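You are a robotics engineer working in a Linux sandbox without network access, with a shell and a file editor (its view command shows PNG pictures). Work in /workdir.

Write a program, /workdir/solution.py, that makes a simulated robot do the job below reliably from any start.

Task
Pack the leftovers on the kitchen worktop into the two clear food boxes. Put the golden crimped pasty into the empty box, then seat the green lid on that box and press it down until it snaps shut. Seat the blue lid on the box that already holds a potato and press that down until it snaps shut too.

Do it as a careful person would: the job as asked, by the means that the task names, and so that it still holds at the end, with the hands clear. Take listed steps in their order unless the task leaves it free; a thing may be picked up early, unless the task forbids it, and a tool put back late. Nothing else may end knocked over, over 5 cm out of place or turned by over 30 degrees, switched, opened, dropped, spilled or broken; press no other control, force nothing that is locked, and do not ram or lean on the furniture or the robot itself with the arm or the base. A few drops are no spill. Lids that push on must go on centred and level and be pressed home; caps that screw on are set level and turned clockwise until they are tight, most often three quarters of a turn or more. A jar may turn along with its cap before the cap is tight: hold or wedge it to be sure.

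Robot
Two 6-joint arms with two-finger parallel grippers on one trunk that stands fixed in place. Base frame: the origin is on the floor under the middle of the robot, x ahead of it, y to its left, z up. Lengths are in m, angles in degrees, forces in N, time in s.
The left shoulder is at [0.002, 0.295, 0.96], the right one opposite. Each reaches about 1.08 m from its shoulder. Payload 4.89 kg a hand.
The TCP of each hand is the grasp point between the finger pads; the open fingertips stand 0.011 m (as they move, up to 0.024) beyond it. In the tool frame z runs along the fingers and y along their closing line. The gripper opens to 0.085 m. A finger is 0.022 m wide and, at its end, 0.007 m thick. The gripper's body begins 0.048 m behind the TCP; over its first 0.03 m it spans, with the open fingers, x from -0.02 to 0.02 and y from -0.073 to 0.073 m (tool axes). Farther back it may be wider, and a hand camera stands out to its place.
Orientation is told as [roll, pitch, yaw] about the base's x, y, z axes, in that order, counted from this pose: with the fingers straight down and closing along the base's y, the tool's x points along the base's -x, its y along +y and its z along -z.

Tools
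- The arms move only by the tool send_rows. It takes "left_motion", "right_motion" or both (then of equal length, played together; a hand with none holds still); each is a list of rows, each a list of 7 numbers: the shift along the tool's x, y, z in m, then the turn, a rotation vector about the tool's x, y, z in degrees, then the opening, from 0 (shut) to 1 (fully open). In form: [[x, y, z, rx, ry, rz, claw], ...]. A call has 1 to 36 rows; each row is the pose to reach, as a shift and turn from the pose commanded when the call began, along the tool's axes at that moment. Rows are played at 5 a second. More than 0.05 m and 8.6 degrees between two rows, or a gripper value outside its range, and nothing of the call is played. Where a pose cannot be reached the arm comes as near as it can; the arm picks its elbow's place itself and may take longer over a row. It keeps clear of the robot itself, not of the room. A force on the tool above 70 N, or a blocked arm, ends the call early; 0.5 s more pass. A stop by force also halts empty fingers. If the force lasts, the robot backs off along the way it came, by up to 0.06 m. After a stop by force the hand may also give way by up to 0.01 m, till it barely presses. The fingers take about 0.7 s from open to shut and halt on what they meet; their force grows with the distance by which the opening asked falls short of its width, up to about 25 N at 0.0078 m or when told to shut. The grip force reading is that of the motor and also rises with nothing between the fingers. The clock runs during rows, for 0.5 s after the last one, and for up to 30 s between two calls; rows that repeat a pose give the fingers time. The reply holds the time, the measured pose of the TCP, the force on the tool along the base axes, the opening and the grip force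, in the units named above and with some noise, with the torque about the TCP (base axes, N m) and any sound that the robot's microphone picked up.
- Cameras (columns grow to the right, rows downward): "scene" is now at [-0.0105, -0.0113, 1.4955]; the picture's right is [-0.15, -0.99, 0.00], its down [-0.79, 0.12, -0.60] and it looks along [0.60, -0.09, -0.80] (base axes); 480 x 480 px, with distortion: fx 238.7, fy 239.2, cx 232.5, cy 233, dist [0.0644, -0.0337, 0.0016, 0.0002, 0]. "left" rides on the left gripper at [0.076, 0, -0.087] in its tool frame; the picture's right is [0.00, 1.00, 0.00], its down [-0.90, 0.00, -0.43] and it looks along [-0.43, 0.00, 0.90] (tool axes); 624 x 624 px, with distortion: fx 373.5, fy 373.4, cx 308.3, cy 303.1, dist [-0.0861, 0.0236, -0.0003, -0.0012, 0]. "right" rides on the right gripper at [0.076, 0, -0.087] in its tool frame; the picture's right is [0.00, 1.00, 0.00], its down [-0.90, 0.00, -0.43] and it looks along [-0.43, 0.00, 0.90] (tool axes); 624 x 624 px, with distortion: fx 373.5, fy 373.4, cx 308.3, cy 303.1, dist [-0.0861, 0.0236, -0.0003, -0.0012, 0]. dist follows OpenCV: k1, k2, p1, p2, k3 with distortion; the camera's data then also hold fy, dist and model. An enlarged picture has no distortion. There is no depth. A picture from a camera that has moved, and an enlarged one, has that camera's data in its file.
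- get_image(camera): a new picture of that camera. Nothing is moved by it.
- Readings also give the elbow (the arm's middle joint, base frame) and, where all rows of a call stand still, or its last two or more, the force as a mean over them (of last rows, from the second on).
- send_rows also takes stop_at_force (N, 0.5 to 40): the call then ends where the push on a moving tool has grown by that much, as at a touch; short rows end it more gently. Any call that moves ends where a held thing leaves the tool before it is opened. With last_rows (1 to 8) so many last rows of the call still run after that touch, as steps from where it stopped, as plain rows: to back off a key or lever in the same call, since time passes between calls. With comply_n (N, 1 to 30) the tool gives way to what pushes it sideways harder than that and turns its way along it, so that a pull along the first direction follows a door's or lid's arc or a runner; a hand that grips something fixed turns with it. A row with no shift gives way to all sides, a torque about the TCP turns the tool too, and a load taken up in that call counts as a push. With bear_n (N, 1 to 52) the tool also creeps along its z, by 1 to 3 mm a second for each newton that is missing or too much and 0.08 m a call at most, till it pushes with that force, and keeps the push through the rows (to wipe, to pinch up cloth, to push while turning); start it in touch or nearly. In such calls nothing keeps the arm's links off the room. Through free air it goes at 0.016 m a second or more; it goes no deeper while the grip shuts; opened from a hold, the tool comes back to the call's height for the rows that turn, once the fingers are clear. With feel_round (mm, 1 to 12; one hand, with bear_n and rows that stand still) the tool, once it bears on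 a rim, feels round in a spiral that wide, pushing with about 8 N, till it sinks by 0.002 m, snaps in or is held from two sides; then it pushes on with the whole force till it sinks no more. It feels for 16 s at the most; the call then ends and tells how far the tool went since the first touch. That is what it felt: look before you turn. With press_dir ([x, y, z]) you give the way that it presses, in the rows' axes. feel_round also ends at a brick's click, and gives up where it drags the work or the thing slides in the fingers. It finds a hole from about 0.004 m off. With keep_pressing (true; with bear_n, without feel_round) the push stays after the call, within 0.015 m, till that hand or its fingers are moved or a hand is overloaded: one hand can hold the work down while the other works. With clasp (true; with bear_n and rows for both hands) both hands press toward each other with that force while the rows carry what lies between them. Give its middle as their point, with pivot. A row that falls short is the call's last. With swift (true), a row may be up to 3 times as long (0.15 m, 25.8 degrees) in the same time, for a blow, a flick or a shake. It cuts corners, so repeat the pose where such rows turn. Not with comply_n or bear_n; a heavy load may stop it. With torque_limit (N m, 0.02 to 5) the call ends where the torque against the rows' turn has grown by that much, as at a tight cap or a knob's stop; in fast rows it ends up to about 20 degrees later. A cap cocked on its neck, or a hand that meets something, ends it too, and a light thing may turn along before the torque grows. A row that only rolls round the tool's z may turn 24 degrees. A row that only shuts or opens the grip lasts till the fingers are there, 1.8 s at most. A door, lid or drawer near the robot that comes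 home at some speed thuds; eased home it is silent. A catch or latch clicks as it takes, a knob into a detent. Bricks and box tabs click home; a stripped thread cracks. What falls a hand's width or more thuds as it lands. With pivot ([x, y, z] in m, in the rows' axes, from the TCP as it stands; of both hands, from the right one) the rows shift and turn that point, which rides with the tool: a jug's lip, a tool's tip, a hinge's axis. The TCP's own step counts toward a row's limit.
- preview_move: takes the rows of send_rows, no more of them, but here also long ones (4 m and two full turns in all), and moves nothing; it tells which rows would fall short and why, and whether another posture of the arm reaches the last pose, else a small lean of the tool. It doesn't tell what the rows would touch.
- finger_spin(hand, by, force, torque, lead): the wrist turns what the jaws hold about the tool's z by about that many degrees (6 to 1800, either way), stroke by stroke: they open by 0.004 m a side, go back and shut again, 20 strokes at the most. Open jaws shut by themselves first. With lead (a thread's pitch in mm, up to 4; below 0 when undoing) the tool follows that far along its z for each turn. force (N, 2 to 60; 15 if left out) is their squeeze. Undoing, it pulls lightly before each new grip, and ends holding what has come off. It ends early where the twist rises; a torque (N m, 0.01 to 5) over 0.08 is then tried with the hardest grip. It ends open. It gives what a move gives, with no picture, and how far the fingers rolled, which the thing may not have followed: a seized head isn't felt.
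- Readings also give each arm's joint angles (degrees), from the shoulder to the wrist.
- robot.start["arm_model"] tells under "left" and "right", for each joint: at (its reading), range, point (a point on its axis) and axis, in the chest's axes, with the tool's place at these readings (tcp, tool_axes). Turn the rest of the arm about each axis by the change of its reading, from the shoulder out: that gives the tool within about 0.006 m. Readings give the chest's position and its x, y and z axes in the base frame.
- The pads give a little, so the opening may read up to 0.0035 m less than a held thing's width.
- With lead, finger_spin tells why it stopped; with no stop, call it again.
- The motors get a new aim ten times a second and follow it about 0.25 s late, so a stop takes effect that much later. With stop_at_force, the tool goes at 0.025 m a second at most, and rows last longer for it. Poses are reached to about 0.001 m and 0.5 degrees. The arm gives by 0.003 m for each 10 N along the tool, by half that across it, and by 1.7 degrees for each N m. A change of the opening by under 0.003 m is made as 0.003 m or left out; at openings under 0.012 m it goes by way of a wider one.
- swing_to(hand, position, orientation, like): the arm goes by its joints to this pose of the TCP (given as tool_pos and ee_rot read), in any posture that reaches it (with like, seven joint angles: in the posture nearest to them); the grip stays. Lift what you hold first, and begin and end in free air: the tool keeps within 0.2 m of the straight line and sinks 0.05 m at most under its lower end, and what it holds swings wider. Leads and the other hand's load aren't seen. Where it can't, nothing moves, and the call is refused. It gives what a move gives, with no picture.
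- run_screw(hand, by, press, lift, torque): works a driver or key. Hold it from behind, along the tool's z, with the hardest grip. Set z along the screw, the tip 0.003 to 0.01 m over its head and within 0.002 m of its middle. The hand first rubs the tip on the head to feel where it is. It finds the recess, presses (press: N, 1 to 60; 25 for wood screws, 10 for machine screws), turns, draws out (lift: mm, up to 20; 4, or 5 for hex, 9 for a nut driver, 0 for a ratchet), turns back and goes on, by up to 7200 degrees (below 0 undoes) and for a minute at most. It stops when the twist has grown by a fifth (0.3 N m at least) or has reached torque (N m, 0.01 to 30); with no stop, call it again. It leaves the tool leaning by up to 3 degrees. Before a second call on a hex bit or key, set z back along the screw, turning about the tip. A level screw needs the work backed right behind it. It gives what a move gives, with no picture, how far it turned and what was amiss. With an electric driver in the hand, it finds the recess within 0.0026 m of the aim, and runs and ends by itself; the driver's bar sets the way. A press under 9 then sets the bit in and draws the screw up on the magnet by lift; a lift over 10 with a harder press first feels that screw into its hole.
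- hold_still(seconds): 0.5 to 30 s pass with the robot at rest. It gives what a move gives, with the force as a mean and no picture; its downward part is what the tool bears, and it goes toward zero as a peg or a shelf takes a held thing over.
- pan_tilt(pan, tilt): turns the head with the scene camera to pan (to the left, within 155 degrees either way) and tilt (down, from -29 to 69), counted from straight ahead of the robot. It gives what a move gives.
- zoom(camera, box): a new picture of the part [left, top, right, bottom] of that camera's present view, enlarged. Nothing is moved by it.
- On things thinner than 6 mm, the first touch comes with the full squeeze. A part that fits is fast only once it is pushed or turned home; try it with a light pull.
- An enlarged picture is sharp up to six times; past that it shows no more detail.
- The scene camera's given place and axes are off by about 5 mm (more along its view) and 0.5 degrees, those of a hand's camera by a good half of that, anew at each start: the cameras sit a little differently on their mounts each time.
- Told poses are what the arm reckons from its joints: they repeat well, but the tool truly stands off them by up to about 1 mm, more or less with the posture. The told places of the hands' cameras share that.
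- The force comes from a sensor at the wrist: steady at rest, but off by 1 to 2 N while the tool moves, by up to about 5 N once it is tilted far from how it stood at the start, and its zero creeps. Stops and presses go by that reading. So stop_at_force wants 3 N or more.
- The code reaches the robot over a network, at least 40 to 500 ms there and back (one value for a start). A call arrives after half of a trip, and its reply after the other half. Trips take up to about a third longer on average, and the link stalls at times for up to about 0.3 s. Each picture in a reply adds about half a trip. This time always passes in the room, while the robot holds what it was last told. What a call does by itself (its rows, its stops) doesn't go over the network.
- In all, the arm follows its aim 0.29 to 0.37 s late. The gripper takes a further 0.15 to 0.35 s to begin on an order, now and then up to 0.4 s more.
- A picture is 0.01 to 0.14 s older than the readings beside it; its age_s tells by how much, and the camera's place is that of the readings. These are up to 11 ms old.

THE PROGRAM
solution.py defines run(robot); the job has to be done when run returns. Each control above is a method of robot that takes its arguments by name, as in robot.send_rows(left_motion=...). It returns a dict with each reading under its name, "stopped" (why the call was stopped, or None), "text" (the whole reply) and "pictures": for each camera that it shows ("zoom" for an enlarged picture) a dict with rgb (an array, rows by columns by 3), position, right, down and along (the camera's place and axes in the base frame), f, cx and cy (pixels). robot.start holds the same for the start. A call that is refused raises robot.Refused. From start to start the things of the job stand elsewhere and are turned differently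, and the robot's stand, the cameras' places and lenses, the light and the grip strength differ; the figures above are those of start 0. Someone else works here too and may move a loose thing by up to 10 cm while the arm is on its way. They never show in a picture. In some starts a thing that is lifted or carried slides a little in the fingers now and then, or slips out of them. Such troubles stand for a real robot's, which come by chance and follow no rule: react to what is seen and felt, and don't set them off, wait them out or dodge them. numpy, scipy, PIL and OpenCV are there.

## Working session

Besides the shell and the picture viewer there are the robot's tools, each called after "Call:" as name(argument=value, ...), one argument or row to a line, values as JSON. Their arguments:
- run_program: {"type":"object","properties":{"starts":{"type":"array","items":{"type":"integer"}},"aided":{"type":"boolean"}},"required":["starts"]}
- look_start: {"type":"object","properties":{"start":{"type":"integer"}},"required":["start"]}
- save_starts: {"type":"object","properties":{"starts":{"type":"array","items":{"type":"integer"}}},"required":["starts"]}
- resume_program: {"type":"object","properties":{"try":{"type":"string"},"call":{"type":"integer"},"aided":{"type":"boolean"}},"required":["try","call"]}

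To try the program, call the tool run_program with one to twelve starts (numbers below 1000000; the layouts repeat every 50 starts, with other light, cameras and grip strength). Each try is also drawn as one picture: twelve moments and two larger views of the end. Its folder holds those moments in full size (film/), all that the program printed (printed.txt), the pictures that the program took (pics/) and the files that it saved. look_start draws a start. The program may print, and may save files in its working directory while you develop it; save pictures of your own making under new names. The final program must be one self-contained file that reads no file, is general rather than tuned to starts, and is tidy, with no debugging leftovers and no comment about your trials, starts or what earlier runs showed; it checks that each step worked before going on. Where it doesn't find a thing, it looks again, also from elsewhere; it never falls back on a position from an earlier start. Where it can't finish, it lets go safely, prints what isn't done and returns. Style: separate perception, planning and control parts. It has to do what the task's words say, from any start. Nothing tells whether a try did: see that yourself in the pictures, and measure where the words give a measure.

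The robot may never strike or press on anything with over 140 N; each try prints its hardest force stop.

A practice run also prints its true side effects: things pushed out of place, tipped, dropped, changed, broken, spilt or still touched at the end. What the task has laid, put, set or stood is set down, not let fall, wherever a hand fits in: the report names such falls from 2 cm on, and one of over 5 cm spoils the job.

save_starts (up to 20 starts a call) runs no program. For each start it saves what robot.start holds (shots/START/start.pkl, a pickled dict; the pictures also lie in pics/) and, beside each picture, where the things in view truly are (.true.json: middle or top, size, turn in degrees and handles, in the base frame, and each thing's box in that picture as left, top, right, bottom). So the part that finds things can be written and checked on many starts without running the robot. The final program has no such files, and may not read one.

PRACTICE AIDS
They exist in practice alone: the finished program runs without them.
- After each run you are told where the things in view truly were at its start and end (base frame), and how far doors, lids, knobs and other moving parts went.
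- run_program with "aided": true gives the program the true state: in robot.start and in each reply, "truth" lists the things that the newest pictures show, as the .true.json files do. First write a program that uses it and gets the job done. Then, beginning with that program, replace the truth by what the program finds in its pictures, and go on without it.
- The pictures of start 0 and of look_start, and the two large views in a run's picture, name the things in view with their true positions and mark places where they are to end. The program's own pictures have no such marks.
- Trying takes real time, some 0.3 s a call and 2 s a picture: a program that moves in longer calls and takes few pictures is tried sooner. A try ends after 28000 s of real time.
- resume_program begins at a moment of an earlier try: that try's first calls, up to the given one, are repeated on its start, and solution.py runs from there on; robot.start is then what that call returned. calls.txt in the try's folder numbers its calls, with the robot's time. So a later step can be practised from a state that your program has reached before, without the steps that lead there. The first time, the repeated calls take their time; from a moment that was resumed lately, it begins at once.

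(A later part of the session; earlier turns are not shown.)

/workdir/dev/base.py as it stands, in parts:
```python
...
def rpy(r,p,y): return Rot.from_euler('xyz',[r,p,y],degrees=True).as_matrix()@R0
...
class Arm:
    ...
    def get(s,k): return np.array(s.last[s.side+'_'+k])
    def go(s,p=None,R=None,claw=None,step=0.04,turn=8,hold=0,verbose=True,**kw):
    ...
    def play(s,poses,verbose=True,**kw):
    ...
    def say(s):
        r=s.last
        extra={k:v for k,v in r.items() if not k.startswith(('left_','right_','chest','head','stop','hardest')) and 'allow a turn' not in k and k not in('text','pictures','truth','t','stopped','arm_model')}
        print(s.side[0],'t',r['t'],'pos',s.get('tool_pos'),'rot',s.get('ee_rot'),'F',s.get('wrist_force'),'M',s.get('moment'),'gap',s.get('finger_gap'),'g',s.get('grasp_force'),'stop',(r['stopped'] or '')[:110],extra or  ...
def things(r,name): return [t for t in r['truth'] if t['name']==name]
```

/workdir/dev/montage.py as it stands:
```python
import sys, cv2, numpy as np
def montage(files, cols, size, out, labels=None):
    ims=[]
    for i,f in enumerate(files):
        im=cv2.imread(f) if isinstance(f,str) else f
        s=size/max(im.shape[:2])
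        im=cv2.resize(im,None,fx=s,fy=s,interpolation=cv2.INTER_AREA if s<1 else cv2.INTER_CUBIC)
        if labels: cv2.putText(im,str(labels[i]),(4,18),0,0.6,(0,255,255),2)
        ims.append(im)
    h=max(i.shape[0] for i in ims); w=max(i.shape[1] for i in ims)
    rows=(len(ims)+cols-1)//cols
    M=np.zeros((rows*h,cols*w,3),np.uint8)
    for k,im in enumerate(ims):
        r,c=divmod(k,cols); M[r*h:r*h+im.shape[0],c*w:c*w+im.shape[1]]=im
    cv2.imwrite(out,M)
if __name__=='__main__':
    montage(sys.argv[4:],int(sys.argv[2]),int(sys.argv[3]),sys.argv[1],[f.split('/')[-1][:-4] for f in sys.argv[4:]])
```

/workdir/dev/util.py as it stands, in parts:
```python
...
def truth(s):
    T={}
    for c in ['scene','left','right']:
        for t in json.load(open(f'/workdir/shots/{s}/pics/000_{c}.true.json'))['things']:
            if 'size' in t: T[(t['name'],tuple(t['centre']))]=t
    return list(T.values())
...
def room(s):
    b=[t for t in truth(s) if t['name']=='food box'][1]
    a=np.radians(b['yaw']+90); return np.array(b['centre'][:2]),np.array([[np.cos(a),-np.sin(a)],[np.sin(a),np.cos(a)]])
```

```bash
cd /workdir; python3 - <<'E'
import sys; sys.path.insert(0,'dev')
from util import *
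from montage import montage
for s in range(20,35):
    o,A=room(s); T=truth(s); d=pickle.load(open(f'shots/{s}/start.pkl','rb'))
    print(s,'robot',((-o)@A).round(2),round(np.degrees(np.arctan2(A[1,0],A[0,0]))),[(t['name'][:5],((np.array(t['centre'][:2])-o)@A).round(3).tolist(),t['centre'][:2],t['yaw']) for t in T[:2]],d['left_tool_pos'],d['right_tool_pos'])
montage([cv2.imread(f'shots/{s}/pics/000_scene.png')[60:330] for s in range(20,35)],4,440,'view/m1.png',list(range(20,35)))
E
```

```text
20 robot [-0.53 -0.15] 2 [('pasty', [0.213, -0.173], [0.74, 0.003], -149.0), ('food ', [0.07, -0.181], [0.597, -0.01], -88.0)] [0.4327, 0.1917, 1.2299] [0.3742, -0.1043, 1.2998]
21 robot [-0.48 -0.12] 5 [('pasty', [0.405, -0.159], [0.883, 0.036], -75.0), ('food ', [0.193, 0.022], [0.656, 0.198], -32.0)] [0.4355, 0.353, 1.2607] [0.5262, -0.6135, 1.2283]
22 robot [-0.48 -0.16] -7 [('pasty', [0.148, -0.005], [0.637, 0.077], -107.0), ('food ', [0.176, -0.272], [0.633, -0.191], 60.0)] [0.3757, 0.0966, 1.2648] [0.4065, -0.2447, 1.2844]
23 robot [-0.47 -0.18] -6 [('pasty', [0.212, 0.031], [0.702, 0.14], 162.0), ('food ', [0.177, -0.27], [0.636, -0.156], 70.0)] [0.3611, 0.1424, 1.306] [0.3551, -0.1567, 1.3092]
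24 robot [-0.49 -0.1 ] -5 [('pasty', [0.201, 0.089], [0.709, 0.131], 117.0), ('food ', [0.262, -0.191], [0.745, -0.153], -33.0)] [0.4539, 0.1372, 1.2021] [0.3441, -0.1786, 1.3065]
25 robot [-0.5  -0.09] -4 [('pasty', [0.364, -0.112], [0.858, -0.083], 14.0), ('food ', [0.033, -0.163], [0.525, -0.111], 162.0)] [0.3774, 0.0901, 1.2619] [0.4333, -0.1913, 1.2333]
26 robot [-0.48 -0.1 ] -4 [('pasty', [0.303, -0.253], [0.775, -0.211], 176.0), ('food ', [0.17, -0.101], [0.653, -0.05], -41.0)] [0.3605, 0.1437, 1.2866] [0.3518, -0.164, 1.31]
27 robot [-0.52 -0.17] 4 [('pasty', [0.306, 0.007], [0.809, 0.234], -64.0), ('food ', [0.184, -0.266], [0.706, -0.047], 2.0)] [0.3985, 0.2576, 1.2736] [0.3766, -0.0931, 1.2321]
28 robot [-0.51 -0.15] -6 [('pasty', [0.217, 0.053], [0.743, 0.13], -126.0), ('food ', [0.146, -0.254], [0.641, -0.168], 12.0)] [0.3762, 0.0962, 1.2287] [0.3614, -0.1409, 1.2996]
29 robot [-0.49 -0.08] -1 [('pasty', [0.325, -0.041], [0.815, 0.028], 25.0), ('food ', [0.187, -0.179], [0.675, -0.107], 96.0)] [0.5054, 0.2424, 1.225] [0.3593, -0.1471, 1.2679]
30 robot [-0.52 -0.15] 2 [('pasty', [0.438, -0.012], [0.953, 0.174], -125.0), ('food ', [0.18, -0.289], [0.705, -0.112], 158.0)] [0.4347, 0.1886, 1.229] [0.431, -0.1971, 1.2423]
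31 robot [-0.49 -0.08] -4 [('pasty', [0.342, -0.276], [0.817, -0.256], 158.0), ('food ', [0.109, -0.181], [0.591, -0.145], 1.0)] [0.3716, 0.1125, 1.2981] [0.4497, -0.3337, 1.2652]
32 robot [-0.45 -0.15] 1 [('pasty', [0.286, -0.296], [0.741, -0.131], -116.0), ('food ', [0.016, -0.181], [0.469, -0.021], 2.0)] [0.4387, 0.1803, 1.2423] [0.442, -0.1725, 1.2195]
33 robot [-0.48 -0.15] 3 [('pasty', [0.353, 0.058], [0.823, 0.252], -66.0), ('food ', [0.049, -0.161], [0.53, 0.018], -6.0)] [0.5398, 0.3599, 1.2168] [0.3795, -0.0806, 1.2691]
34 robot [-0.5  -0.11] -4 [('pasty', [0.194, -0.156], [0.691, -0.09], -15.0), ('food ', [0.168, 0.011], [0.676, 0.078], -90.0)] [0.4148, 0.2302, 1.2643] [0.4451, -0.164, 1.2467]
```

View /workdir/view/m1.png

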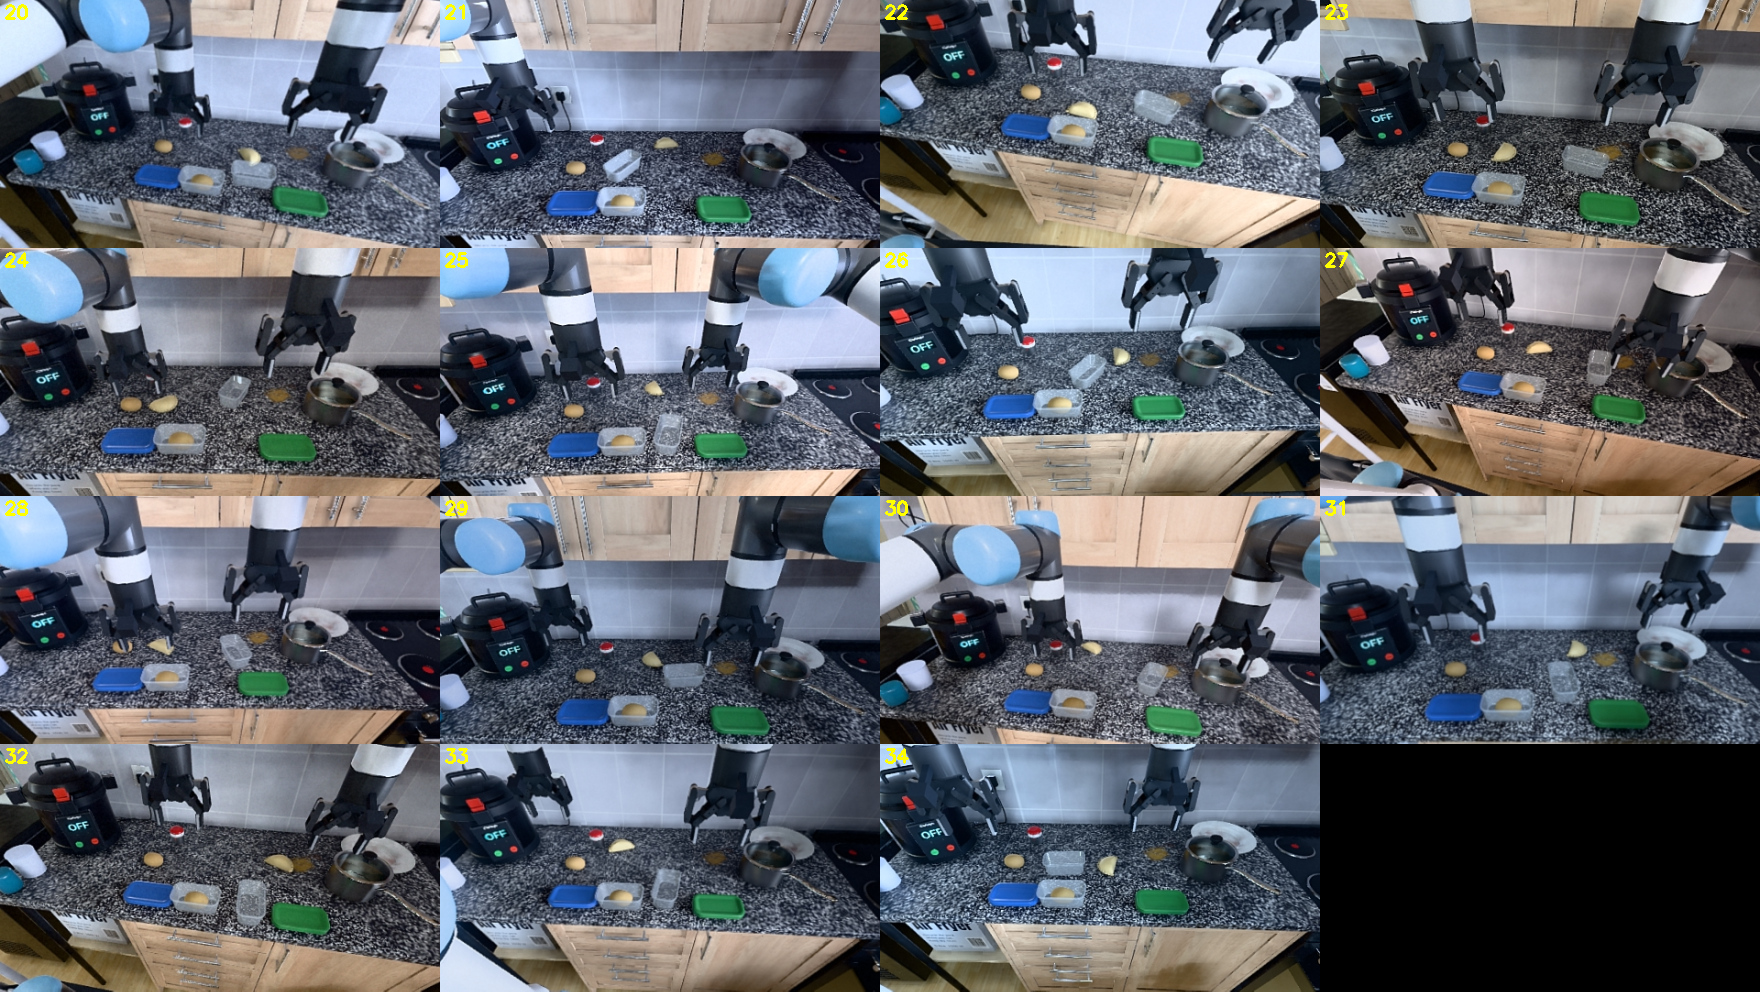

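```bash
cd /workdir; sed -i "s/'stop',(r\['stopped'\] or '')\[:110\]/'stop',(r['stopped'] or '').replace('the force on the tool changed by as much as was asked','TOUCH').split('; the comm')[0][:150]/" dev/base.py; cat >> dev/base.py <<'E'
def frame(t):
    c=np.array(t['centre']); yaw=t['yaw']
    u=np.array([np.cos(np.radians(yaw)),np.sin(np.radians(yaw)),0]); v=np.array([-u[1],u[0],0])
    return lambda a,b,z: np.array([c[0],c[1],z])+a*u+b*v
def show(r,*names):
    print('   truth',[(t['name'],t['centre'],t['yaw'],t['tilt'],t['foot_top_z']) for t in r['truth'] if t['name'] in names])
E
cat > dev/e1.py <<'E'
def run(robot):
    R=Arm(robot,'right'); L=Arm(robot,'left')
    lid=[t for t in things(robot.start,'lid') if t['centre'][1]>0][0]
    box=things(robot.start,'food box')[1]
    R.go([0.44,-0.13,1.05],verbose=False)
    for c in [1,0.8,0.6,0.4,0.2]:
        R.go([0.44,-0.13,0.965],claw=c,hold=2,verbose=False)
        R.go([0.44,-0.13,0.93],step=0.002,stop_at_force=3)
    R.go([0.44,-0.13,1.05],claw=1,verbose=False)
    R.go([0.40,-0.25,1.05],verbose=False)
    at=frame(lid); bt=frame(box)
    Q=rpy(0,0,lid['yaw']+180)
    L.go(at(0,-0.044,1.2),Q,claw=0.35)
    L.go(at(0,-0.044,0.99),Q)
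    robot.get_image(camera='left')
    L.go(at(0,-0.044,0.96),step=0.002,stop_at_force=3)
    L.go(L.p+[0,0,0.002])
    L.go(claw=0,hold=3)
    r=robot.get_image(camera='left'); show(r,'lid')
    z=L.p[2]
    L.go(L.p+[0,0,0.075],step=0.01)
    r=robot.get_image(camera='left'); show(r,'lid')
    r=robot.hold_still(seconds=2); L.last=r; L.say()
    L.go(bt(0,-0.044,L.p[2]),step=0.02)
    r=robot.get_image(camera='left'); show(r,'lid','food box')
    robot.zoom(camera='scene',box=[140,160,240,260])
    L.go(L.p-[0,0,0.05],step=0.002,stop_at_force=3)
    r=robot.get_image(camera='left'); show(r,'lid','food box')
    L.go(claw=0.3,hold=3)
    L.go(L.p+[0,0,0.03])
    r=robot.get_image(camera='left'); show(r,'lid','food box')
    L.go(bt(0,0,L.p[2]),claw=0,hold=3)
    L.go(L.p-[0,0,0.05],step=0.002,stop_at_force=4)
    for k in range(12):
        L.go(L.p-[0,0,0.0015],hold=2)
    L.go(L.p+[0,0,0.05])
    r=robot.get_image(camera='left'); show(r,'lid','food box')
E
cat dev/base.py dev/e1.py > solution.py
```

```text
(no output)
```

Call:
run_program(
  starts=[0],
  aided=true,
)

```text
start 0: the program ran to its end; ended at 88 s after 47 calls; force stops 0; side effects: none; picture: runs/006_start0/film.png
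truly, at the start (base frame, m): pasty middle [0.737, 0.054, 0.947], turned 20.0 degrees; food box middle [0.577, -0.132, 0.96], turned -94.0 degrees; food box middle [0.481, 0.052, 0.96], turned -94.0 degrees; baking potato middle [0.481, 0.052, 0.959], turned -94.0 degrees; lid middle [0.501, 0.221, 0.948], turned -94.0 degrees; lid middle [0.45, -0.287, 0.948], turned -94.0 degrees
truly, at the end (base frame, m): pasty middle [0.737, 0.054, 0.947], turned 20.0 degrees; food box middle [0.577, -0.132, 0.96], turned -94.0 degrees; food box middle [0.483, 0.051, 0.96], turned -94.0 degrees; baking potato middle [0.483, 0.051, 0.959], turned -94.0 degrees; lid middle [0.45, -0.287, 0.948], turned -94.0 degrees; lid middle [0.503, 0.22, 0.948], turned -94.0 degrees; top north units drawer middle [0.642, 0.038, 0.805], slid to 0.0 (shut 0.0, open 0.475); baking potato middle [0.684, 0.26, 0.954], turned -94.0 degrees; saucepan lid middle [0.634, -0.497, 1.045], turned -154.0 degrees; saucepan middle [0.56, -0.534, 0.979], turned -154.0 degrees; second north units drawer middle [0.642, 0.038, 0.655], slid to 0.0 (shut 0.0, open 0.475); kitchen timer middle [0.86, 0.199, 0.947], turned -94.0 degrees
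truly, parts that move: top north units drawer slides from 0 (shut) to 475 (open) mm: 0 at the start, 0 to 0 on the way, 0 at the end; second north units drawer slides from 0 (shut) to 475 (open) mm: 0 at the start, 0 to 0 on the way, 0 at the end; pressure cooker lid catch slides from 0 (shut) to 20 (open) mm: 0 at the start, 0 to 0 on the way, 0 at the end; pressure cooker stop button slides from 0 (shut) to 3 (open) mm: -0 at the start, -0 to -0 on the way, -0 at the end; pressure cooker start button slides from 0 (shut) to 3 (open) mm: -0 at the start, -0 to -0 on the way, -0 at the end; dial turns from 0 (shut) to 355 (open) degrees: 0 at the start, 0 to 0 on the way, 0 at the end
86.2] F [-0.3  0.   0.2] M [ 0.01 -0.05  0.01] gap 0.0259 g 0.0 stop  
l t 59.5 pos [0.4353 0.0548 1.0446] rot [ 0.1  0.2 86.2] F [-0.1  0.2 -0.3] M [-0.03 -0.01  0.01] gap 0.0259 g 0.1 stop  
   truth [('food box', [0.577, -0.132, 0.96], -94.0, 0, [0.93, 0.991]), ('food box', [0.482, 0.051, 0.96], -94.0, 0, [0.93, 0.991]), ('lid', [0.45, -0.287, 0.948], -94.0, 0, [0.94, 0.957]), ('lid', [0.503, 0.22, 0.948], -94.0, 0, [0.94, 0.957])]
l t 61.9 pos [0.4814 0.052  1.0455] rot [ 0.2  0.2 86.2] F [-0.7  0.2 -0.5] M [-0.03 -0.09  0.  ] gap 0.0 g 20.9 stop  
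l t 67.0 pos [0.4816 0.0517 1.0083] rot [ 0.2  0.2 86.2] F [ 0.3 -0.1  1. ] M [0.01 0.   0.01] gap 0.0 g 20.0 stop stopped in row 22 (left hand): TOUCH 
l t 68.6 pos [0.4815 0.0517 1.0083] rot [ 0.1  0.2 86.2] F [-0.1  0.1  2.5] M [0.02 0.01 0.  ] gap 0.0 g 20.5 stop  
l t 70.1 pos [0.4815 0.0517 1.0082] rot [ 0.1  0.3 86.2] F [-1.2  0.7  7.4] M [ 0.01 -0.04  0.  ] gap 0.0 g 19.9 stop  
l t 71.7 pos [0.4815 0.0516 1.0082] rot [ 0.1  0.3 86.2] F [-1.5  1.3  9.6] M [-0.02 -0.03  0.01] gap 0.0 g 20.9 stop  
l t 73.3 pos [0.4815 0.0516 1.0081] rot [ 0.   0.3 86.2] F [-2.   1.6 14.1] M [0.   0.02 0.01] gap 0.0 g 20.3 stop  
l t 74.8 pos [0.4815 0.0516 1.0081] rot [ 0.   0.3 86.2] F [-2.3  1.6 16.5] M [0.03 0.03 0.  ] gap 0.0 g 19.9 stop  
l t 76.4 pos [0.4816 0.0515 1.008 ] rot [-0.1  0.3 86.2] F [-2.9  2.1 20.5] M [0.03 0.04 0.  ] gap 0.0 g 20.4 stop  
l t 77.9 pos [0.4814 0.0515 1.008 ] rot [-0.3  0.4 86.2] F [-0.7  1.9 21.5] M [-0.01  0.    0.  ] gap 0.0 g 20.2 stop  
l t 79.5 pos [0.4815 0.0519 1.008 ] rot [-0.2  0.5 86.1] F [-3.9  1.3 26.9] M [-0.07  0.03 -0.01] gap 0.0 g 19.9 stop  
l t 81.1 pos [0.4816 0.0521 1.008 ] rot [-0.2  0.4 86.1] F [-3.6  3.2 29.1] M [0.04 0.13 0.01] gap 0.0 g 20.0 stop  
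l t 82.7 pos [0.4816 0.052  1.0079] rot [-0.4  0.3 86.1] F [-5.1  4.  34.6] M [-0.05  0.04 -0.01] gap 0.0 g 20.2 stop  
l t 84.2 pos [0.4816 0.052  1.0079] rot [-0.4  0.2 86.1] F [-5.3  4.4 36.6] M [-0.03  0.06  0.  ] gap 0.0 g 20.3 stop  
l t 85.7 pos [0.4816 0.0519 1.0078] rot [-0.6  0.3 86.1] F [-2.8  4.  38.9] M [-0.05 -0.01 -0.01] gap 0.0 g 20.1 stop  
l t 87.1 pos [0.4808 0.0519 1.0401] rot [ 0.1  0.  86.1] F [ 0.3 -0.4 -0.7] M [0.05 0.02 0.  ] gap 0.0 g 20.4 stop  
   truth [('food box', [0.577, -0.132, 0.96], -94.0, 0, [0.93, 0.991]), ('food box', [0.483, 0.051, 0.96], -94.0, 0, [0.93, 0.991]), ('lid', [0.45, -0.287, 0.948], -94.0, 0, [0.94, 0.957]), ('lid', [0.503, 0.22, 0.948], -94.0, 0, [0.94, 0.957])]
```

```bash
cd /workdir; head -19 runs/006_start0/printed.txt | cut -c1-260;  python3 dev/montage.py view/m1.png 3 500 $(ls runs/006_start0/pics/*.png | grep -v 000_ | head -3)
```

```text
r t 8.0 pos [ 0.44   -0.13    0.9415] rot [ 0.  -0.1  0. ] F [-0.5 -0.3  1.3] M [ 0.02 -0.04  0.02] gap 0.0851 g 0.1 stop stopped in row 14 (right hand): TOUCH 
r t 12.7 pos [ 0.4402 -0.1298  0.9474] rot [ 0.  -0.1  0. ] F [-0.4 -0.1  0.8] M [ 0.06 -0.05  0.  ] gap 0.0684 g 0.0 stop stopped in row 11 (right hand): TOUCH 
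r t 16.9 pos [ 0.4401 -0.13    0.9513] rot [ 0.  -0.1  0. ] F [-0.4  0.1  0.6] M [-0.02 -0.04  0.02] gap 0.0511 g 0.1 stop stopped in row 9 (right hand): TOUCH 
r t 20.8 pos [ 0.4401 -0.1301  0.9539] rot [ 0.  -0.1  0. ] F [-0.9 -0.1  0.9] M [ 0.02 -0.11  0.01] gap 0.0344 g 0.0 stop stopped in row 8 (right hand): TOUCH 
r t 24.7 pos [ 0.44   -0.1302  0.955 ] rot [ 0.  -0.1  0. ] F [-0.4  0.   0.5] M [-0.01 -0.07  0.  ] gap 0.0173 g 0.0 stop stopped in row 7 (right hand): TOUCH 
l t 31.8 pos [0.4574 0.2246 1.1995] rot [ 0.2  0.2 85.8] F [ 0.  -0.3 -0.3] M [ 0.03 -0.02  0.01] gap 0.0304 g 0.0 stop  
l t 33.9 pos [0.457  0.2246 0.9898] rot [ 0.2  0.2 86.2] F [-0.1  0.   0.5] M [ 0.   -0.03  0.02] gap 0.0304 g 0.0 stop  
l t 37.1 pos [0.4578 0.2245 0.977 ] rot [ 0.1  0.2 86.2] F [-0.4  0.3  1.3] M [-0.05 -0.03  0.01] gap 0.0304 g 0.1 stop stopped in row 10 (left hand): TOUCH 
l t 38.2 pos [0.4579 0.2243 0.9791] rot [ 0.1  0.2 86.2] F [-0.1 -0.4 -0.4] M [ 0.04 -0.02  0.01] gap 0.0304 g 0.1 stop  
l t 40.6 pos [0.4579 0.2243 0.9794] rot [ 0.1  0.2 86.2] F [-0.1 -0.6 -0.1] M [ 0.07 -0.02  0.  ] gap 0.0 g 18.7 stop  
   truth [('lid', [0.501, 0.221, 0.951], -94.0, 7, [0.937, 0.965]), ('lid', [0.45, -0.287, 0.948], -94.0, 0, [0.94, 0.957])]
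l t 43.5 pos [0.4569 0.2236 1.0539] rot [ 0.1  0.2 86.2] F [-0.1 -0.2 -0.6] M [ 0.02 -0.01  0.01] gap 0.0 g 18.8 stop  
   truth [('lid', [0.503, 0.22, 0.948], -94.0, 0, [0.94, 0.957]), ('lid', [0.45, -0.287, 0.948], -94.0, 0, [0.94, 0.957])]
l t 46.7 pos [0.4569 0.2236 1.0537] rot [ 0.1  0.2 86.2] F [ 0.2 -0.5 -0.4] M [0.07 0.03 0.01] gap 0.0 g 18.7 stop  
l t 49.5 pos [0.4356 0.0544 1.0531] rot [ 0.2  0.1 86.2] F [ 0.   1.  -0.5] M [-0.14  0.    0.01] gap 0.0 g 18.6 stop  
   truth [('food box', [0.577, -0.132, 0.96], -94.0, 0, [0.93, 0.991]), ('food box', [0.481, 0.052, 0.96], -94.0, 0, [0.93, 0.991]), ('lid', [0.45, -0.287, 0.948], -94.0, 0, [0.94, 0.957]), ('lid', [0.503, 0.22, 0.948], -94.0, 0, [0.94, 0.957])]
l t 55.7 pos [0.4356 0.0546 1.015 ] rot [ 0.2  0.2 86.2] F [0.  0.  0.9] M [ 0.   -0.02  0.01] gap 0.0 g 18.5 stop stopped in row 22 (left hand): TOUCH 
   truth [('food box', [0.577, -0.132, 0.96], -94.0, 0, [0.93, 0.991]), ('food box', [0.481, 0.052, 0.96], -94.0, 0, [0.93, 0.991]), ('lid', [0.45, -0.287, 0.948], -94.0, 0, [0.94, 0.957]), ('lid', [0.503, 0.22, 0.948], -94.0, 0, [0.94, 0.957])]
l t 58.4 pos [0.4356 0.0546 1.015 ] rot [ 0.2  0.2 86.2] F [-0.3  0.   0.2] M [ 0.01 -0.05  0.01] gap 0.0259 g 0.0 stop  
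```

View /workdir/view/m1.png

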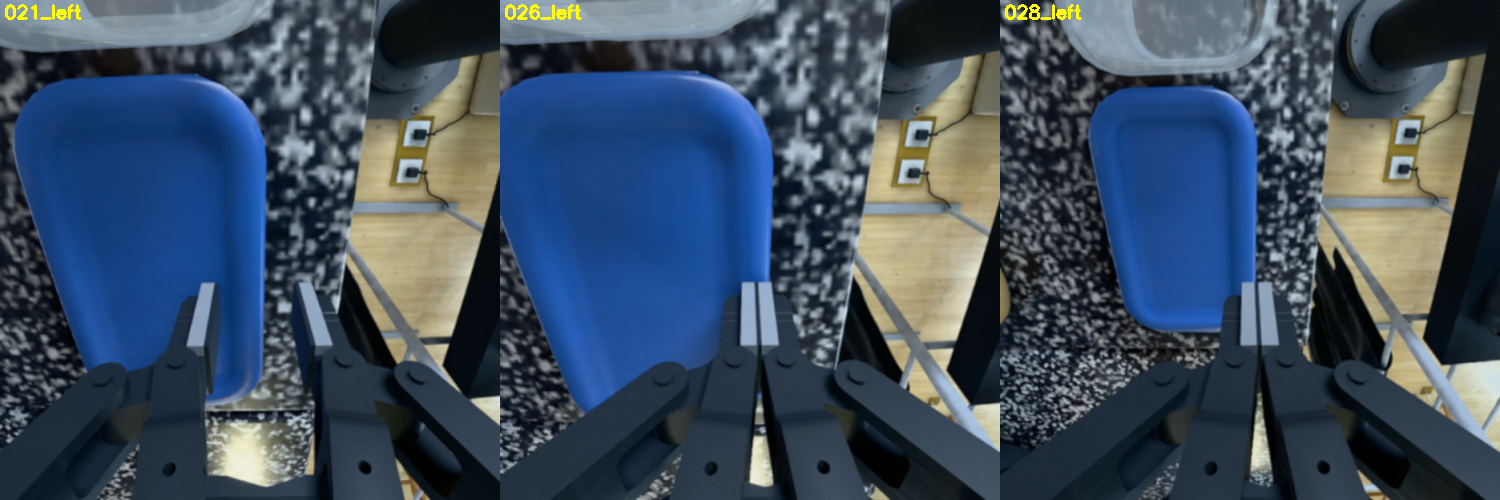

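```bash
cd /workdir; cat > dev/e1.py <<'E'
def run(robot):
    R=Arm(robot,'right'); L=Arm(robot,'left')
    R.go([0.40,-0.35,1.25],verbose=False)
    lid=[t for t in things(robot.start,'lid') if t['centre'][1]>0][0]
    at=frame(lid)
    Q=rpy(0,0,lid['yaw']+180)
    L.go(at(0,-0.044,1.2),Q,claw=0.3,verbose=False)
    for dz,seq in [(0.0005,[0.2,0.16,0.12,0.08,0.04,0]),(0,[0]),(-0.001,[0.08])]:
        at=frame(lid); Q=rpy(0,0,lid['yaw']+180)
        print('dz',dz)
        L.go(at(0,-0.044,0.99),Q,claw=0.3,verbose=False)
        L.go(at(0,-0.044,0.96),step=0.002,stop_at_force=3)
        L.go(L.p+[0,0,dz],verbose=False)
        for c in seq:
            L.go(claw=c,hold=2)
        r=robot.get_image(camera='left'); show(r,'lid')
        p=L.p.copy()
        L.go(L.p+[0,0,0.02],step=0.005)
        r=robot.get_image(camera='left'); show(r,'lid')
        L.go(p,step=0.005,verbose=False)
        L.go(claw=0.3,hold=2,verbose=False)
        L.go(L.p+[0,0,0.02],verbose=False)
        r=robot.get_image(camera='left'); 
        lid=[t for t in things(r,'lid') if t['centre'][1]>0][0]
E
sed -i "s/if t\['name'\] in names\])/if t['name'] in names and abs(t['centre'][1]-NEAR[0])<NEAR[1]])/" dev/base.py; echo "NEAR=[0.2,0.3]" >> dev/base.py
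cat dev/base.py dev/e1.py > solution.py
```

```text
(no output)
```

Call:
run_program(
  starts=[0],
  aided=true,
)

```text
start 0: the program ran to its end; ended at 61 s after 40 calls; force stops 0; side effects: none; picture: runs/007_start0/film.png
truly, at the start (base frame, m): pasty middle [0.737, 0.054, 0.947], turned 20.0 degrees; food box middle [0.577, -0.132, 0.96], turned -94.0 degrees; food box middle [0.481, 0.052, 0.96], turned -94.0 degrees; baking potato middle [0.481, 0.052, 0.959], turned -94.0 degrees; lid middle [0.501, 0.221, 0.948], turned -94.0 degrees; lid middle [0.45, -0.287, 0.948], turned -94.0 degrees
truly, at the end (base frame, m): pasty middle [0.737, 0.054, 0.947], turned 20.0 degrees; food box middle [0.577, -0.132, 0.96], turned -94.0 degrees; food box middle [0.481, 0.052, 0.96], turned -94.0 degrees; lid middle [0.514, 0.216, 0.948], turned -98.0 degrees; baking potato middle [0.481, 0.052, 0.959], turned -94.0 degrees; baking potato middle [0.684, 0.26, 0.954], turned -94.0 degrees; lid middle [0.45, -0.287, 0.948], turned -94.0 degrees; top north units drawer middle [0.642, 0.038, 0.805], slid to 0.0 (shut 0.0, open 0.475); saucepan lid middle [0.634, -0.497, 1.045], turned -154.0 degrees; saucepan middle [0.56, -0.534, 0.979], turned -154.0 degrees; dial middle [0.86, 0.199, 0.978], turned to 0.0 degrees (shut 0.0, open 355.0); kitchen timer middle [0.86, 0.199, 0.947], turned -94.0 degrees; pressure cooker lid catch middle [0.694, 0.52, 1.181], slid to 0.0 (shut 0.0, open 0.02); second north units drawer middle [0.642, 0.038, 0.655], slid to 0.0 (shut 0.0, open 0.475)
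truly, parts that move: pressure cooker lid catch slides from 0 (shut) to 20 (open) mm: 0 at the start, 0 to 0 on the way, 0 at the end; pressure cooker stop button slides from 0 (shut) to 3 (open) mm: -0 at the start, -0 to -0 on the way, -0 at the end; pressure cooker start button slides from 0 (shut) to 3 (open) mm: -0 at the start, -0 to -0 on the way, -0 at the end; top north units drawer slides from 0 (shut) to 475 (open) mm: 0 at the start, 0 to 0 on the way, 0 at the end; dial turns from 0 (shut) to 355 (open) degrees: 0 at the start, 0 to 0 on the way, 0 at the end; second north units drawer slides from 0 (shut) to 475 (open) mm: 0 at the start, 0 to 0 on the way, 0 at the end
dz 0.0005
l t 9.8 pos [0.4577 0.2238 0.9773] rot [ 0.1  0.2 85.7] F [0.  0.2 0.4] M [-0.01 -0.02  0.01] gap 0.0259 g 0.1 stop stopped in row 9 (left hand): TOUCH 
l t 13.0 pos [0.4577 0.2238 0.9777] rot [ 0.1  0.2 86.2] F [0.3 0.2 0.8] M [-0.02  0.    0.  ] gap 0.0173 g 0.1 stop  
l t 14.5 pos [0.4577 0.2239 0.9778] rot [ 0.1  0.2 86.2] F [0.  0.2 0.4] M [-0.03  0.02  0.01] gap 0.0131 g 0.1 stop  
l t 17.0 pos [0.4577 0.2236 0.978 ] rot [ 0.2  0.2 86.2] F [ 0.  -0.2 -0.1] M [0.02 0.01 0.01] gap 0.0121 g 15.5 stop  
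l t 18.5 pos [0.4577 0.2236 0.978 ] rot [ 0.2  0.2 86.2] F [0.1 0.  0. ] M [0.01 0.02 0.01] gap 0.0121 g 15.8 stop  
l t 20.1 pos [0.4577 0.2236 0.978 ] rot [ 0.2  0.2 86.2] F [0.  0.4 0.2] M [-0.06  0.02  0.01] gap 0.0121 g 15.4 stop  
l t 21.6 pos [0.4577 0.2236 0.978 ] rot [ 0.2  0.2 86.2] F [-0.1  0.3 -0.2] M [-0.04 -0.01  0.02] gap 0.0121 g 15.7 stop  
   truth [('lid', [0.5, 0.221, 0.948], -94.0, 0, [0.94, 0.957])]
l t 24.0 pos [0.4576 0.2239 0.9982] rot [ 0.1  0.2 86.2] F [-0.2  0.3 -1.1] M [-0.06 -0.01  0.02] gap 0.0121 g 16.1 stop  
   truth [('lid', [0.5, 0.221, 0.969], -94.0, 0, [0.96, 0.977])]
dz 0
l t 33.8 pos [0.4563 0.2241 0.9775] rot [ 0.  -0.3 86.2] F [-0.2 -0.1  1. ] M [ 0.02 -0.02  0.02] gap 0.0252 g 0.0 stop stopped in row 9 (left hand): TOUCH 
l t 37.1 pos [0.4554 0.2242 0.9778] rot [ 0.1 -0.3 86.2] F [-0.1  0.1  0.9] M [0.03 0.01 0.03] gap 0.0121 g 24.8 stop  
   truth [('lid', [0.498, 0.221, 0.949], -94.0, 2, [0.939, 0.959])]
l t 39.5 pos [0.456  0.2241 0.9973] rot [ 0.1 -0.3 86.2] F [ 0.1  0.1 -0.9] M [-0.02  0.02 -0.01] gap 0.0121 g 25.3 stop  
   truth [('lid', [0.498, 0.221, 0.969], -94.0, 2, [0.959, 0.979])]
dz -0.001
l t 49.2 pos [0.4551 0.2244 0.9774] rot [ 0.1  0.2 86.2] F [0.2 0.2 0.8] M [-0.02  0.03  0.01] gap 0.0252 g 0.1 stop stopped in row 9 (left hand): TOUCH 
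l t 52.6 pos [0.455  0.2243 0.9761] rot [ 0.   0.2 86.2] F [-0.1  0.2  0.4] M [-0.01  0.    0.01] gap 0.0065 g 0.1 stop  
   truth [('lid', [0.495, 0.221, 0.953], -94.0, 13, [0.934, 0.972])]
l t 55.0 pos [0.4546 0.2244 0.9965] rot [ 0.   0.2 86.2] F [ 0.3 -0.1 -0.8] M [0.01 0.03 0.  ] gap 0.0065 g 0.1 stop  
   truth [('lid', [0.499, 0.221, 0.948], -94.0, 0, [0.94, 0.957])]
```

```bash
cd /workdir; cat > dev/e1.py <<'E'
def run(robot):
    R=Arm(robot,'right'); L=Arm(robot,'left')
    R.go([0.40,-0.35,1.25],verbose=False)
    lid=[t for t in things(robot.start,'lid') if t['centre'][1]>0][0]
    box=things(robot.start,'food box')[1]
    at=frame(lid); bt=frame(box)
    Q=rpy(0,0,lid['yaw']+180)
    L.go(at(0,-0.043,1.2),Q,claw=0.3,verbose=False)
    L.go(at(0,-0.043,0.985),Q,claw=0.3,verbose=False)
    L.go(at(0,-0.043,0.96),step=0.002,stop_at_force=3,verbose=False)
    L.go(L.p+[0,0,0.0005],verbose=False)
    L.play([(L.p,L.R,c) for c in [0.25,0.2,0.16,0.12,0.08,0.04,0,0,0]])
    L.go(L.p+[0,0,0.07],step=0.01,verbose=False)
    L.go(bt(0,-0.043,L.p[2]),step=0.02)
    r=robot.get_image(camera='left'); show(r,'lid','food box')
    L.go(L.p-[0,0,0.05],step=0.002,stop_at_force=3)
    r=robot.get_image(camera='left'); show(r,'lid','food box')
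    L.go(claw=0.3,hold=3,verbose=False)
    L.go(L.p+[0,0,0.03],verbose=False)
    r=robot.get_image(camera='left'); show(r,'lid','food box')
    L.go(bt(0,0,L.p[2]),claw=0,hold=3,verbose=False)
    L.go(L.p-[0,0,0.05],step=0.002,stop_at_force=4)
    for k in range(10):
        L.go(L.p-[0,0,0.002],hold=2)
    L.go(L.p+[0,0,0.05],claw=1,verbose=False)
    r=robot.get_image(camera='left'); show(r,'lid','food box')
E
sed -i 's/NEAR=\[0.2,0.3\]/NEAR=[0.1,0.2]/' dev/base.py
cat dev/base.py dev/e1.py > solution.py
```

```text
(no output)
```

Call:
run_program(
  starts=[0],
  aided=true,
)

```text
start 0: the program ran to its end; ended at 51 s after 28 calls; force stops 0; side effects: none; picture: runs/008_start0/film.png
truly, at the start (base frame, m): pasty middle [0.737, 0.054, 0.947], turned 20.0 degrees; food box middle [0.577, -0.132, 0.96], turned -94.0 degrees; food box middle [0.481, 0.052, 0.96], turned -94.0 degrees; baking potato middle [0.481, 0.052, 0.959], turned -94.0 degrees; lid middle [0.501, 0.221, 0.948], turned -94.0 degrees; lid middle [0.45, -0.287, 0.948], turned -94.0 degrees
truly, at the end (base frame, m): pasty middle [0.737, 0.054, 0.947], turned 20.0 degrees; food box middle [0.577, -0.132, 0.96], turned -94.0 degrees; food box middle [0.482, 0.05, 0.96], turned -94.0 degrees; lid middle [0.482, 0.05, 0.989], turned -94.0 degrees; baking potato middle [0.482, 0.05, 0.959], turned -94.0 degrees; top north units drawer middle [0.642, 0.038, 0.805], slid to 0.0 (shut 0.0, open 0.475); baking potato middle [0.684, 0.26, 0.954], turned -94.0 degrees; lid middle [0.45, -0.287, 0.948], turned -94.0 degrees; saucepan lid middle [0.634, -0.497, 1.045], turned -154.0 degrees; saucepan middle [0.56, -0.534, 0.979], turned -154.0 degrees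; dial middle [0.86, 0.199, 0.978], turned to 0.0 degrees (shut 0.0, open 355.0); kitchen timer middle [0.86, 0.199, 0.947], turned -94.0 degrees; second north units drawer middle [0.642, 0.038, 0.655], slid to 0.0 (shut 0.0, open 0.475)
truly, parts that move: pressure cooker lid catch slides from 0 (shut) to 20 (open) mm: 0 at the start, 0 to 0 on the way, 0 at the end; pressure cooker stop button slides from 0 (shut) to 3 (open) mm: -0 at the start, -0 to -0 on the way, -0 at the end; pressure cooker start button slides from 0 (shut) to 3 (open) mm: -0 at the start, -0 to -0 on the way, -0 at the end; top north units drawer slides from 0 (shut) to 475 (open) mm: 0 at the start, 0 to 0 on the way, 0 at the end; dial turns from 0 (shut) to 355 (open) degrees: 0 at the start, 0 to 0 on the way, 0 at the end; second north units drawer slides from 0 (shut) to 475 (open) mm: 0 at the start, 0 to 0 on the way, 0 at the end
l t 13.6 pos [0.4585 0.2239 0.9779] rot [ 0.2  0.2 86.2] F [0.1 0.  0. ] M [0.   0.02 0.  ] gap 0.0121 g 18.5 stop  
l t 18.6 pos [0.4377 0.0548 1.0471] rot [ 0.2  0.2 86.2] F [ 0.2  0.3 -0.3] M [-0.04  0.05  0.01] gap 0.0121 g 18.3 stop  
   truth [('food box', [0.481, 0.052, 0.96], -94.0, 0, [0.93, 0.991]), ('lid', [0.48, 0.052, 1.017], -94.0, 0, [1.009, 1.026])]
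l t 23.1 pos [0.4389 0.0545 1.0202] rot [ 0.2  0.3 86.2] F [0.3 0.  1.1] M [-0.03  0.05  0.01] gap 0.0121 g 18.4 stop stopped in row 16 (left hand): TOUCH 
   truth [('food box', [0.481, 0.052, 0.96], -94.0, 0, [0.93, 0.991]), ('lid', [0.481, 0.051, 0.991], -94.0, 0, [0.982, 0.999])]
   truth [('food box', [0.481, 0.052, 0.96], -94.0, 0, [0.93, 0.991]), ('lid', [0.481, 0.051, 0.991], -94.0, 0, [0.982, 0.999])]
l t 33.8 pos [0.4811 0.0521 1.0195] rot [ 0.1 -0.2 86.2] F [ 0.  -0.4  1.3] M [0.06 0.   0.02] gap 0.0 g 14.7 stop stopped in row 18 (left hand): TOUCH 
l t 35.4 pos [0.4811 0.0521 1.0194] rot [ 0.1 -0.2 86.2] F [-0.2  0.4  4.6] M [-0.02  0.02  0.04] gap 0.0 g 15.1 stop  
l t 36.9 pos [0.4812 0.0521 1.0192] rot [ 0.  -0.2 86.3] F [-1.   0.8  9.2] M [0.02 0.   0.05] gap 0.0 g 15.1 stop  
l t 38.5 pos [0.4813 0.052  1.019 ] rot [ 0.  -0.2 86.3] F [-1.8  1.2 14. ] M [0.02 0.01 0.04] gap 0.0 g 15.4 stop  
l t 40.0 pos [0.4811 0.0519 1.019 ] rot [-0.2 -0.1 86.2] F [ 0.1  0.6 16. ] M [-0.01 -0.04  0.02] gap 0.0 g 15.1 stop  
l t 41.6 pos [0.481  0.0518 1.0187] rot [-0.1 -0.1 86.3] F [-2.1  1.6 20.6] M [0.07 0.02 0.04] gap 0.0 g 15.5 stop  
l t 43.2 pos [0.4809 0.0517 1.0186] rot [-0.3 -0.1 86.2] F [-0.3  1.4 25. ] M [0.02 0.02 0.02] gap 0.0 g 15.4 stop  
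l t 44.8 pos [0.4809 0.052  1.0179] rot [-0.3 -0.1 86.2] F [-1.1  2.8 27.7] M [ 0.05 -0.04  0.02] gap 0.0 g 15.3 stop  {'heard': 'snap'}
l t 46.3 pos [0.4811 0.0519 1.0178] rot [-0.3 -0.1 86.2] F [-3.8  2.5 32.2] M [0.08 0.01 0.03] gap 0.0 g 15.2 stop  
l t 47.9 pos [0.4811 0.0517 1.0178] rot [-0.5  0.  86.2] F [-2.   2.3 36.5] M [ 0.09 -0.03  0.03] gap 0.0 g 15.1 stop  
l t 49.4 pos [0.4812 0.0516 1.0177] rot [-0.6  0.  86.2] F [-2.3  3.2 40.7] M [0.03 0.02 0.02] gap 0.0 g 15.1 stop  
   truth [('food box', [0.482, 0.05, 0.96], -94.0, 0, [0.93, 0.991]), ('lid', [0.482, 0.05, 0.989], -94.0, 0, [0.981, 0.998])]
```

```bash
cd /workdir; cat > dev/e1.py <<'E'
def run(robot):
    R=Arm(robot,'right'); L=Arm(robot,'left')
    R.go([0.40,-0.35,1.25],verbose=False)
    r=robot.start
    first=True
    for da,db,dyaw in [(0,0.004,0),(0,-0.004,0),(0.005,0,0),(0,0,4),(0,0.007,0),(0,-0.007,0),(0.009,0,0),(0.004,0.004,5),(0,0.011,0)]:
        lid=[t for t in things(r,'lid') if t['centre'][1]>-0.05][0]
        box=[t for t in things(r,'food box') if t['centre'][1]>0][0]
        at=frame(lid); bt=frame(box)
        Q=rpy(0,0,lid['yaw']+180); top=lid['foot_top_z'][1]
        if first: L.go(at(0,-0.043,1.2),Q,claw=0.3,verbose=False)
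        first=False
        L.go(at(0,-0.043,top+0.03),Q,claw=0.3,verbose=False)
        L.go(at(0,-0.043,top),step=0.002,stop_at_force=3,verbose=False)
        L.go(L.p+[0,0,0.0005],verbose=False)
        L.play([(L.p,L.R,c) for c in [0.25,0.2,0.16,0.12,0.08,0.04,0,0,0]],verbose=False)
        L.go([L.p[0],L.p[1],1.05],step=0.01,verbose=False)
        print(da,db,dyaw,'gap',L.get('finger_gap'))
        L.go(bt(da,db-0.043,L.p[2]),rpy(0,0,box['yaw']+180+dyaw),step=0.02,verbose=False)
        L.go(L.p-[0,0,0.05],step=0.002,stop_at_force=3)
        r=robot.get_image(camera='left'); show(r,'lid','food box')
        L.go(claw=0.3,hold=3,verbose=False)
        L.go([L.p[0],L.p[1],1.06],verbose=False)
        r=robot.get_image(camera='left'); show(r,'lid','food box')
E
cat dev/base.py dev/e1.py > solution.py
```

```text
(no output)
```

Call:
run_program(
  starts=[0],
  aided=true,
)

```text
start 0: the program ran to its end; ended at 188 s after 101 calls; force stops 0; side effects: none; picture: runs/009_start0/film.png
truly, at the start (base frame, m): pasty middle [0.737, 0.054, 0.947], turned 20.0 degrees; food box middle [0.577, -0.132, 0.96], turned -94.0 degrees; food box middle [0.481, 0.052, 0.96], turned -94.0 degrees; baking potato middle [0.481, 0.052, 0.959], turned -94.0 degrees; lid middle [0.501, 0.221, 0.948], turned -94.0 degrees; lid middle [0.45, -0.287, 0.948], turned -94.0 degrees
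truly, at the end (base frame, m): pasty middle [0.737, 0.054, 0.947], turned 20.0 degrees; food box middle [0.577, -0.132, 0.96], turned -94.0 degrees; food box middle [0.482, 0.053, 0.96], turned -94.0 degrees; lid middle [0.476, 0.048, 1.0], turned -87.0 degrees; baking potato middle [0.481, 0.053, 0.959], turned -94.0 degrees; lid middle [0.45, -0.287, 0.948], turned -94.0 degrees; top north units drawer middle [0.642, 0.038, 0.805], slid to 0.0 (shut 0.0, open 0.475); baking potato middle [0.684, 0.26, 0.954], turned -94.0 degrees; saucepan lid middle [0.634, -0.497, 1.045], turned -154.0 degrees; saucepan middle [0.56, -0.534, 0.979], turned -154.0 degrees; dial middle [0.86, 0.199, 0.978], turned to 0.0 degrees (shut 0.0, open 355.0); second north units drawer middle [0.642, 0.038, 0.655], slid to 0.0 (shut 0.0, open 0.475); kitchen timer middle [0.86, 0.199, 0.947], turned -94.0 degrees
truly, parts that move: pressure cooker lid catch slides from 0 (shut) to 20 (open) mm: 0 at the start, 0 to 0 on the way, 0 at the end; pressure cooker stop button slides from 0 (shut) to 3 (open) mm: -0 at the start, -0 to -0 on the way, -0 at the end; pressure cooker start button slides from 0 (shut) to 3 (open) mm: -0 at the start, -0 to -0 on the way, -0 at the end; top north units drawer slides from 0 (shut) to 475 (open) mm: 0 at the start, 0 to 0 on the way, 0 at the end; dial turns from 0 (shut) to 355 (open) degrees: 0 at the start, 0 to 0 on the way, 0 at the end; second north units drawer slides from 0 (shut) to 475 (open) mm: 0 at the start, 0 to 0 on the way, 0 at the end
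 20.3 stop stopped in row 19 (left hand): TOUCH 
   truth [('food box', [0.481, 0.052, 0.96], -93.0, 0, [0.93, 0.991]), ('lid', [0.467, 0.053, 0.995], -94.0, 11, [0.977, 1.013])]
   truth [('food box', [0.481, 0.052, 0.96], -94.0, 0, [0.93, 0.991]), ('lid', [0.474, 0.053, 0.995], -93.0, 10, [0.979, 1.012])]
0 0.007 0 gap 0.0
l t 104.7 pos [0.4453 0.0543 1.0201] rot [-0.1  0.  85.8] F [-0.1  0.2  1.5] M [-0.02 -0.02  0.  ] gap 0.0 g 20.4 stop stopped in row 18 (left hand): TOUCH 
   truth [('food box', [0.481, 0.052, 0.96], -93.0, 0, [0.93, 0.991]), ('lid', [0.469, 0.053, 0.995], -93.0, 11, [0.978, 1.013])]
   truth [('food box', [0.481, 0.052, 0.96], -93.0, 0, [0.93, 0.991]), ('lid', [0.478, 0.052, 0.996], -94.0, 9, [0.98, 1.012])]
0 -0.007 0 gap 0.0
l t 125.4 pos [0.4309 0.0543 1.0215] rot [ 0.4  0.  87.3] F [-0.1 -0.3  0.7] M [ 0.03 -0.03  0.01] gap 0.0 g 20.3 stop stopped in row 17 (left hand): TOUCH 
   truth [('food box', [0.481, 0.052, 0.96], -94.0, 0, [0.93, 0.991]), ('lid', [0.473, 0.052, 0.995], -94.0, 10, [0.978, 1.013])]
   truth [('food box', [0.482, 0.052, 0.96], -94.0, 0, [0.93, 0.991]), ('lid', [0.482, 0.052, 0.991], -94.0, 0, [0.982, 0.999])]
0.009 0 0 gap 0.0121
l t 143.2 pos [0.4381 0.0463 1.0375] rot [ 0.3  0.  86.3] F [0.1 0.1 0.7] M [ 0.01 -0.01  0.01] gap 0.0121 g 18.8 stop stopped in row 9 (left hand): TOUCH 
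   truth [('food box', [0.482, 0.052, 0.96], -94.0, 0, [0.93, 0.991]), ('lid', [0.48, 0.043, 1.008], -94.0, 1, [0.999, 1.018])]
   truth [('food box', [0.482, 0.052, 0.96], -94.0, 0, [0.93, 0.991]), ('lid', [0.478, 0.042, 1.0], -94.0, 10, [0.975, 1.026])]
0.004 0.004 5 gap 0.0121
l t 162.8 pos [0.4426 0.0508 1.036 ] rot [ 0.3  0.  91. ] F [ 0.1 -0.2  0.9] M [0.03 0.07 0.02] gap 0.0 g 15.3 stop stopped in row 10 (left hand): the held thing left the tool 
   truth [('food box', [0.482, 0.053, 0.96], -94.0, 0, [0.93, 0.991]), ('lid', [0.48, 0.051, 1.005], -88.0, 5, [0.989, 1.022])]
   truth [('food box', [0.482, 0.053, 0.96], -94.0, 0, [0.93, 0.991]), ('lid', [0.476, 0.049, 1.0], -88.0, 10, [0.976, 1.025])]
0 0.011 0 gap 0.0
l t 183.5 pos [0.4501 0.0549 1.0286] rot [ 0.3 -0.1 86.2] F [-0.4  0.2  1.9] M [-0.02 -0.05  0.02] gap 0.0 g 20.1 stop stopped in row 13 (left hand): TOUCH 
   truth [('food box', [0.482, 0.053, 0.96], -94.0, 0, [0.93, 0.991]), ('lid', [0.471, 0.049, 1.001], -85.0, 11, [0.976, 1.026])]
   truth [('food box', [0.482, 0.053, 0.96], -94.0, 0, [0.93, 0.991]), ('lid', [0.476, 0.048, 1.0], -87.0, 9, [0.977, 1.023])]
```

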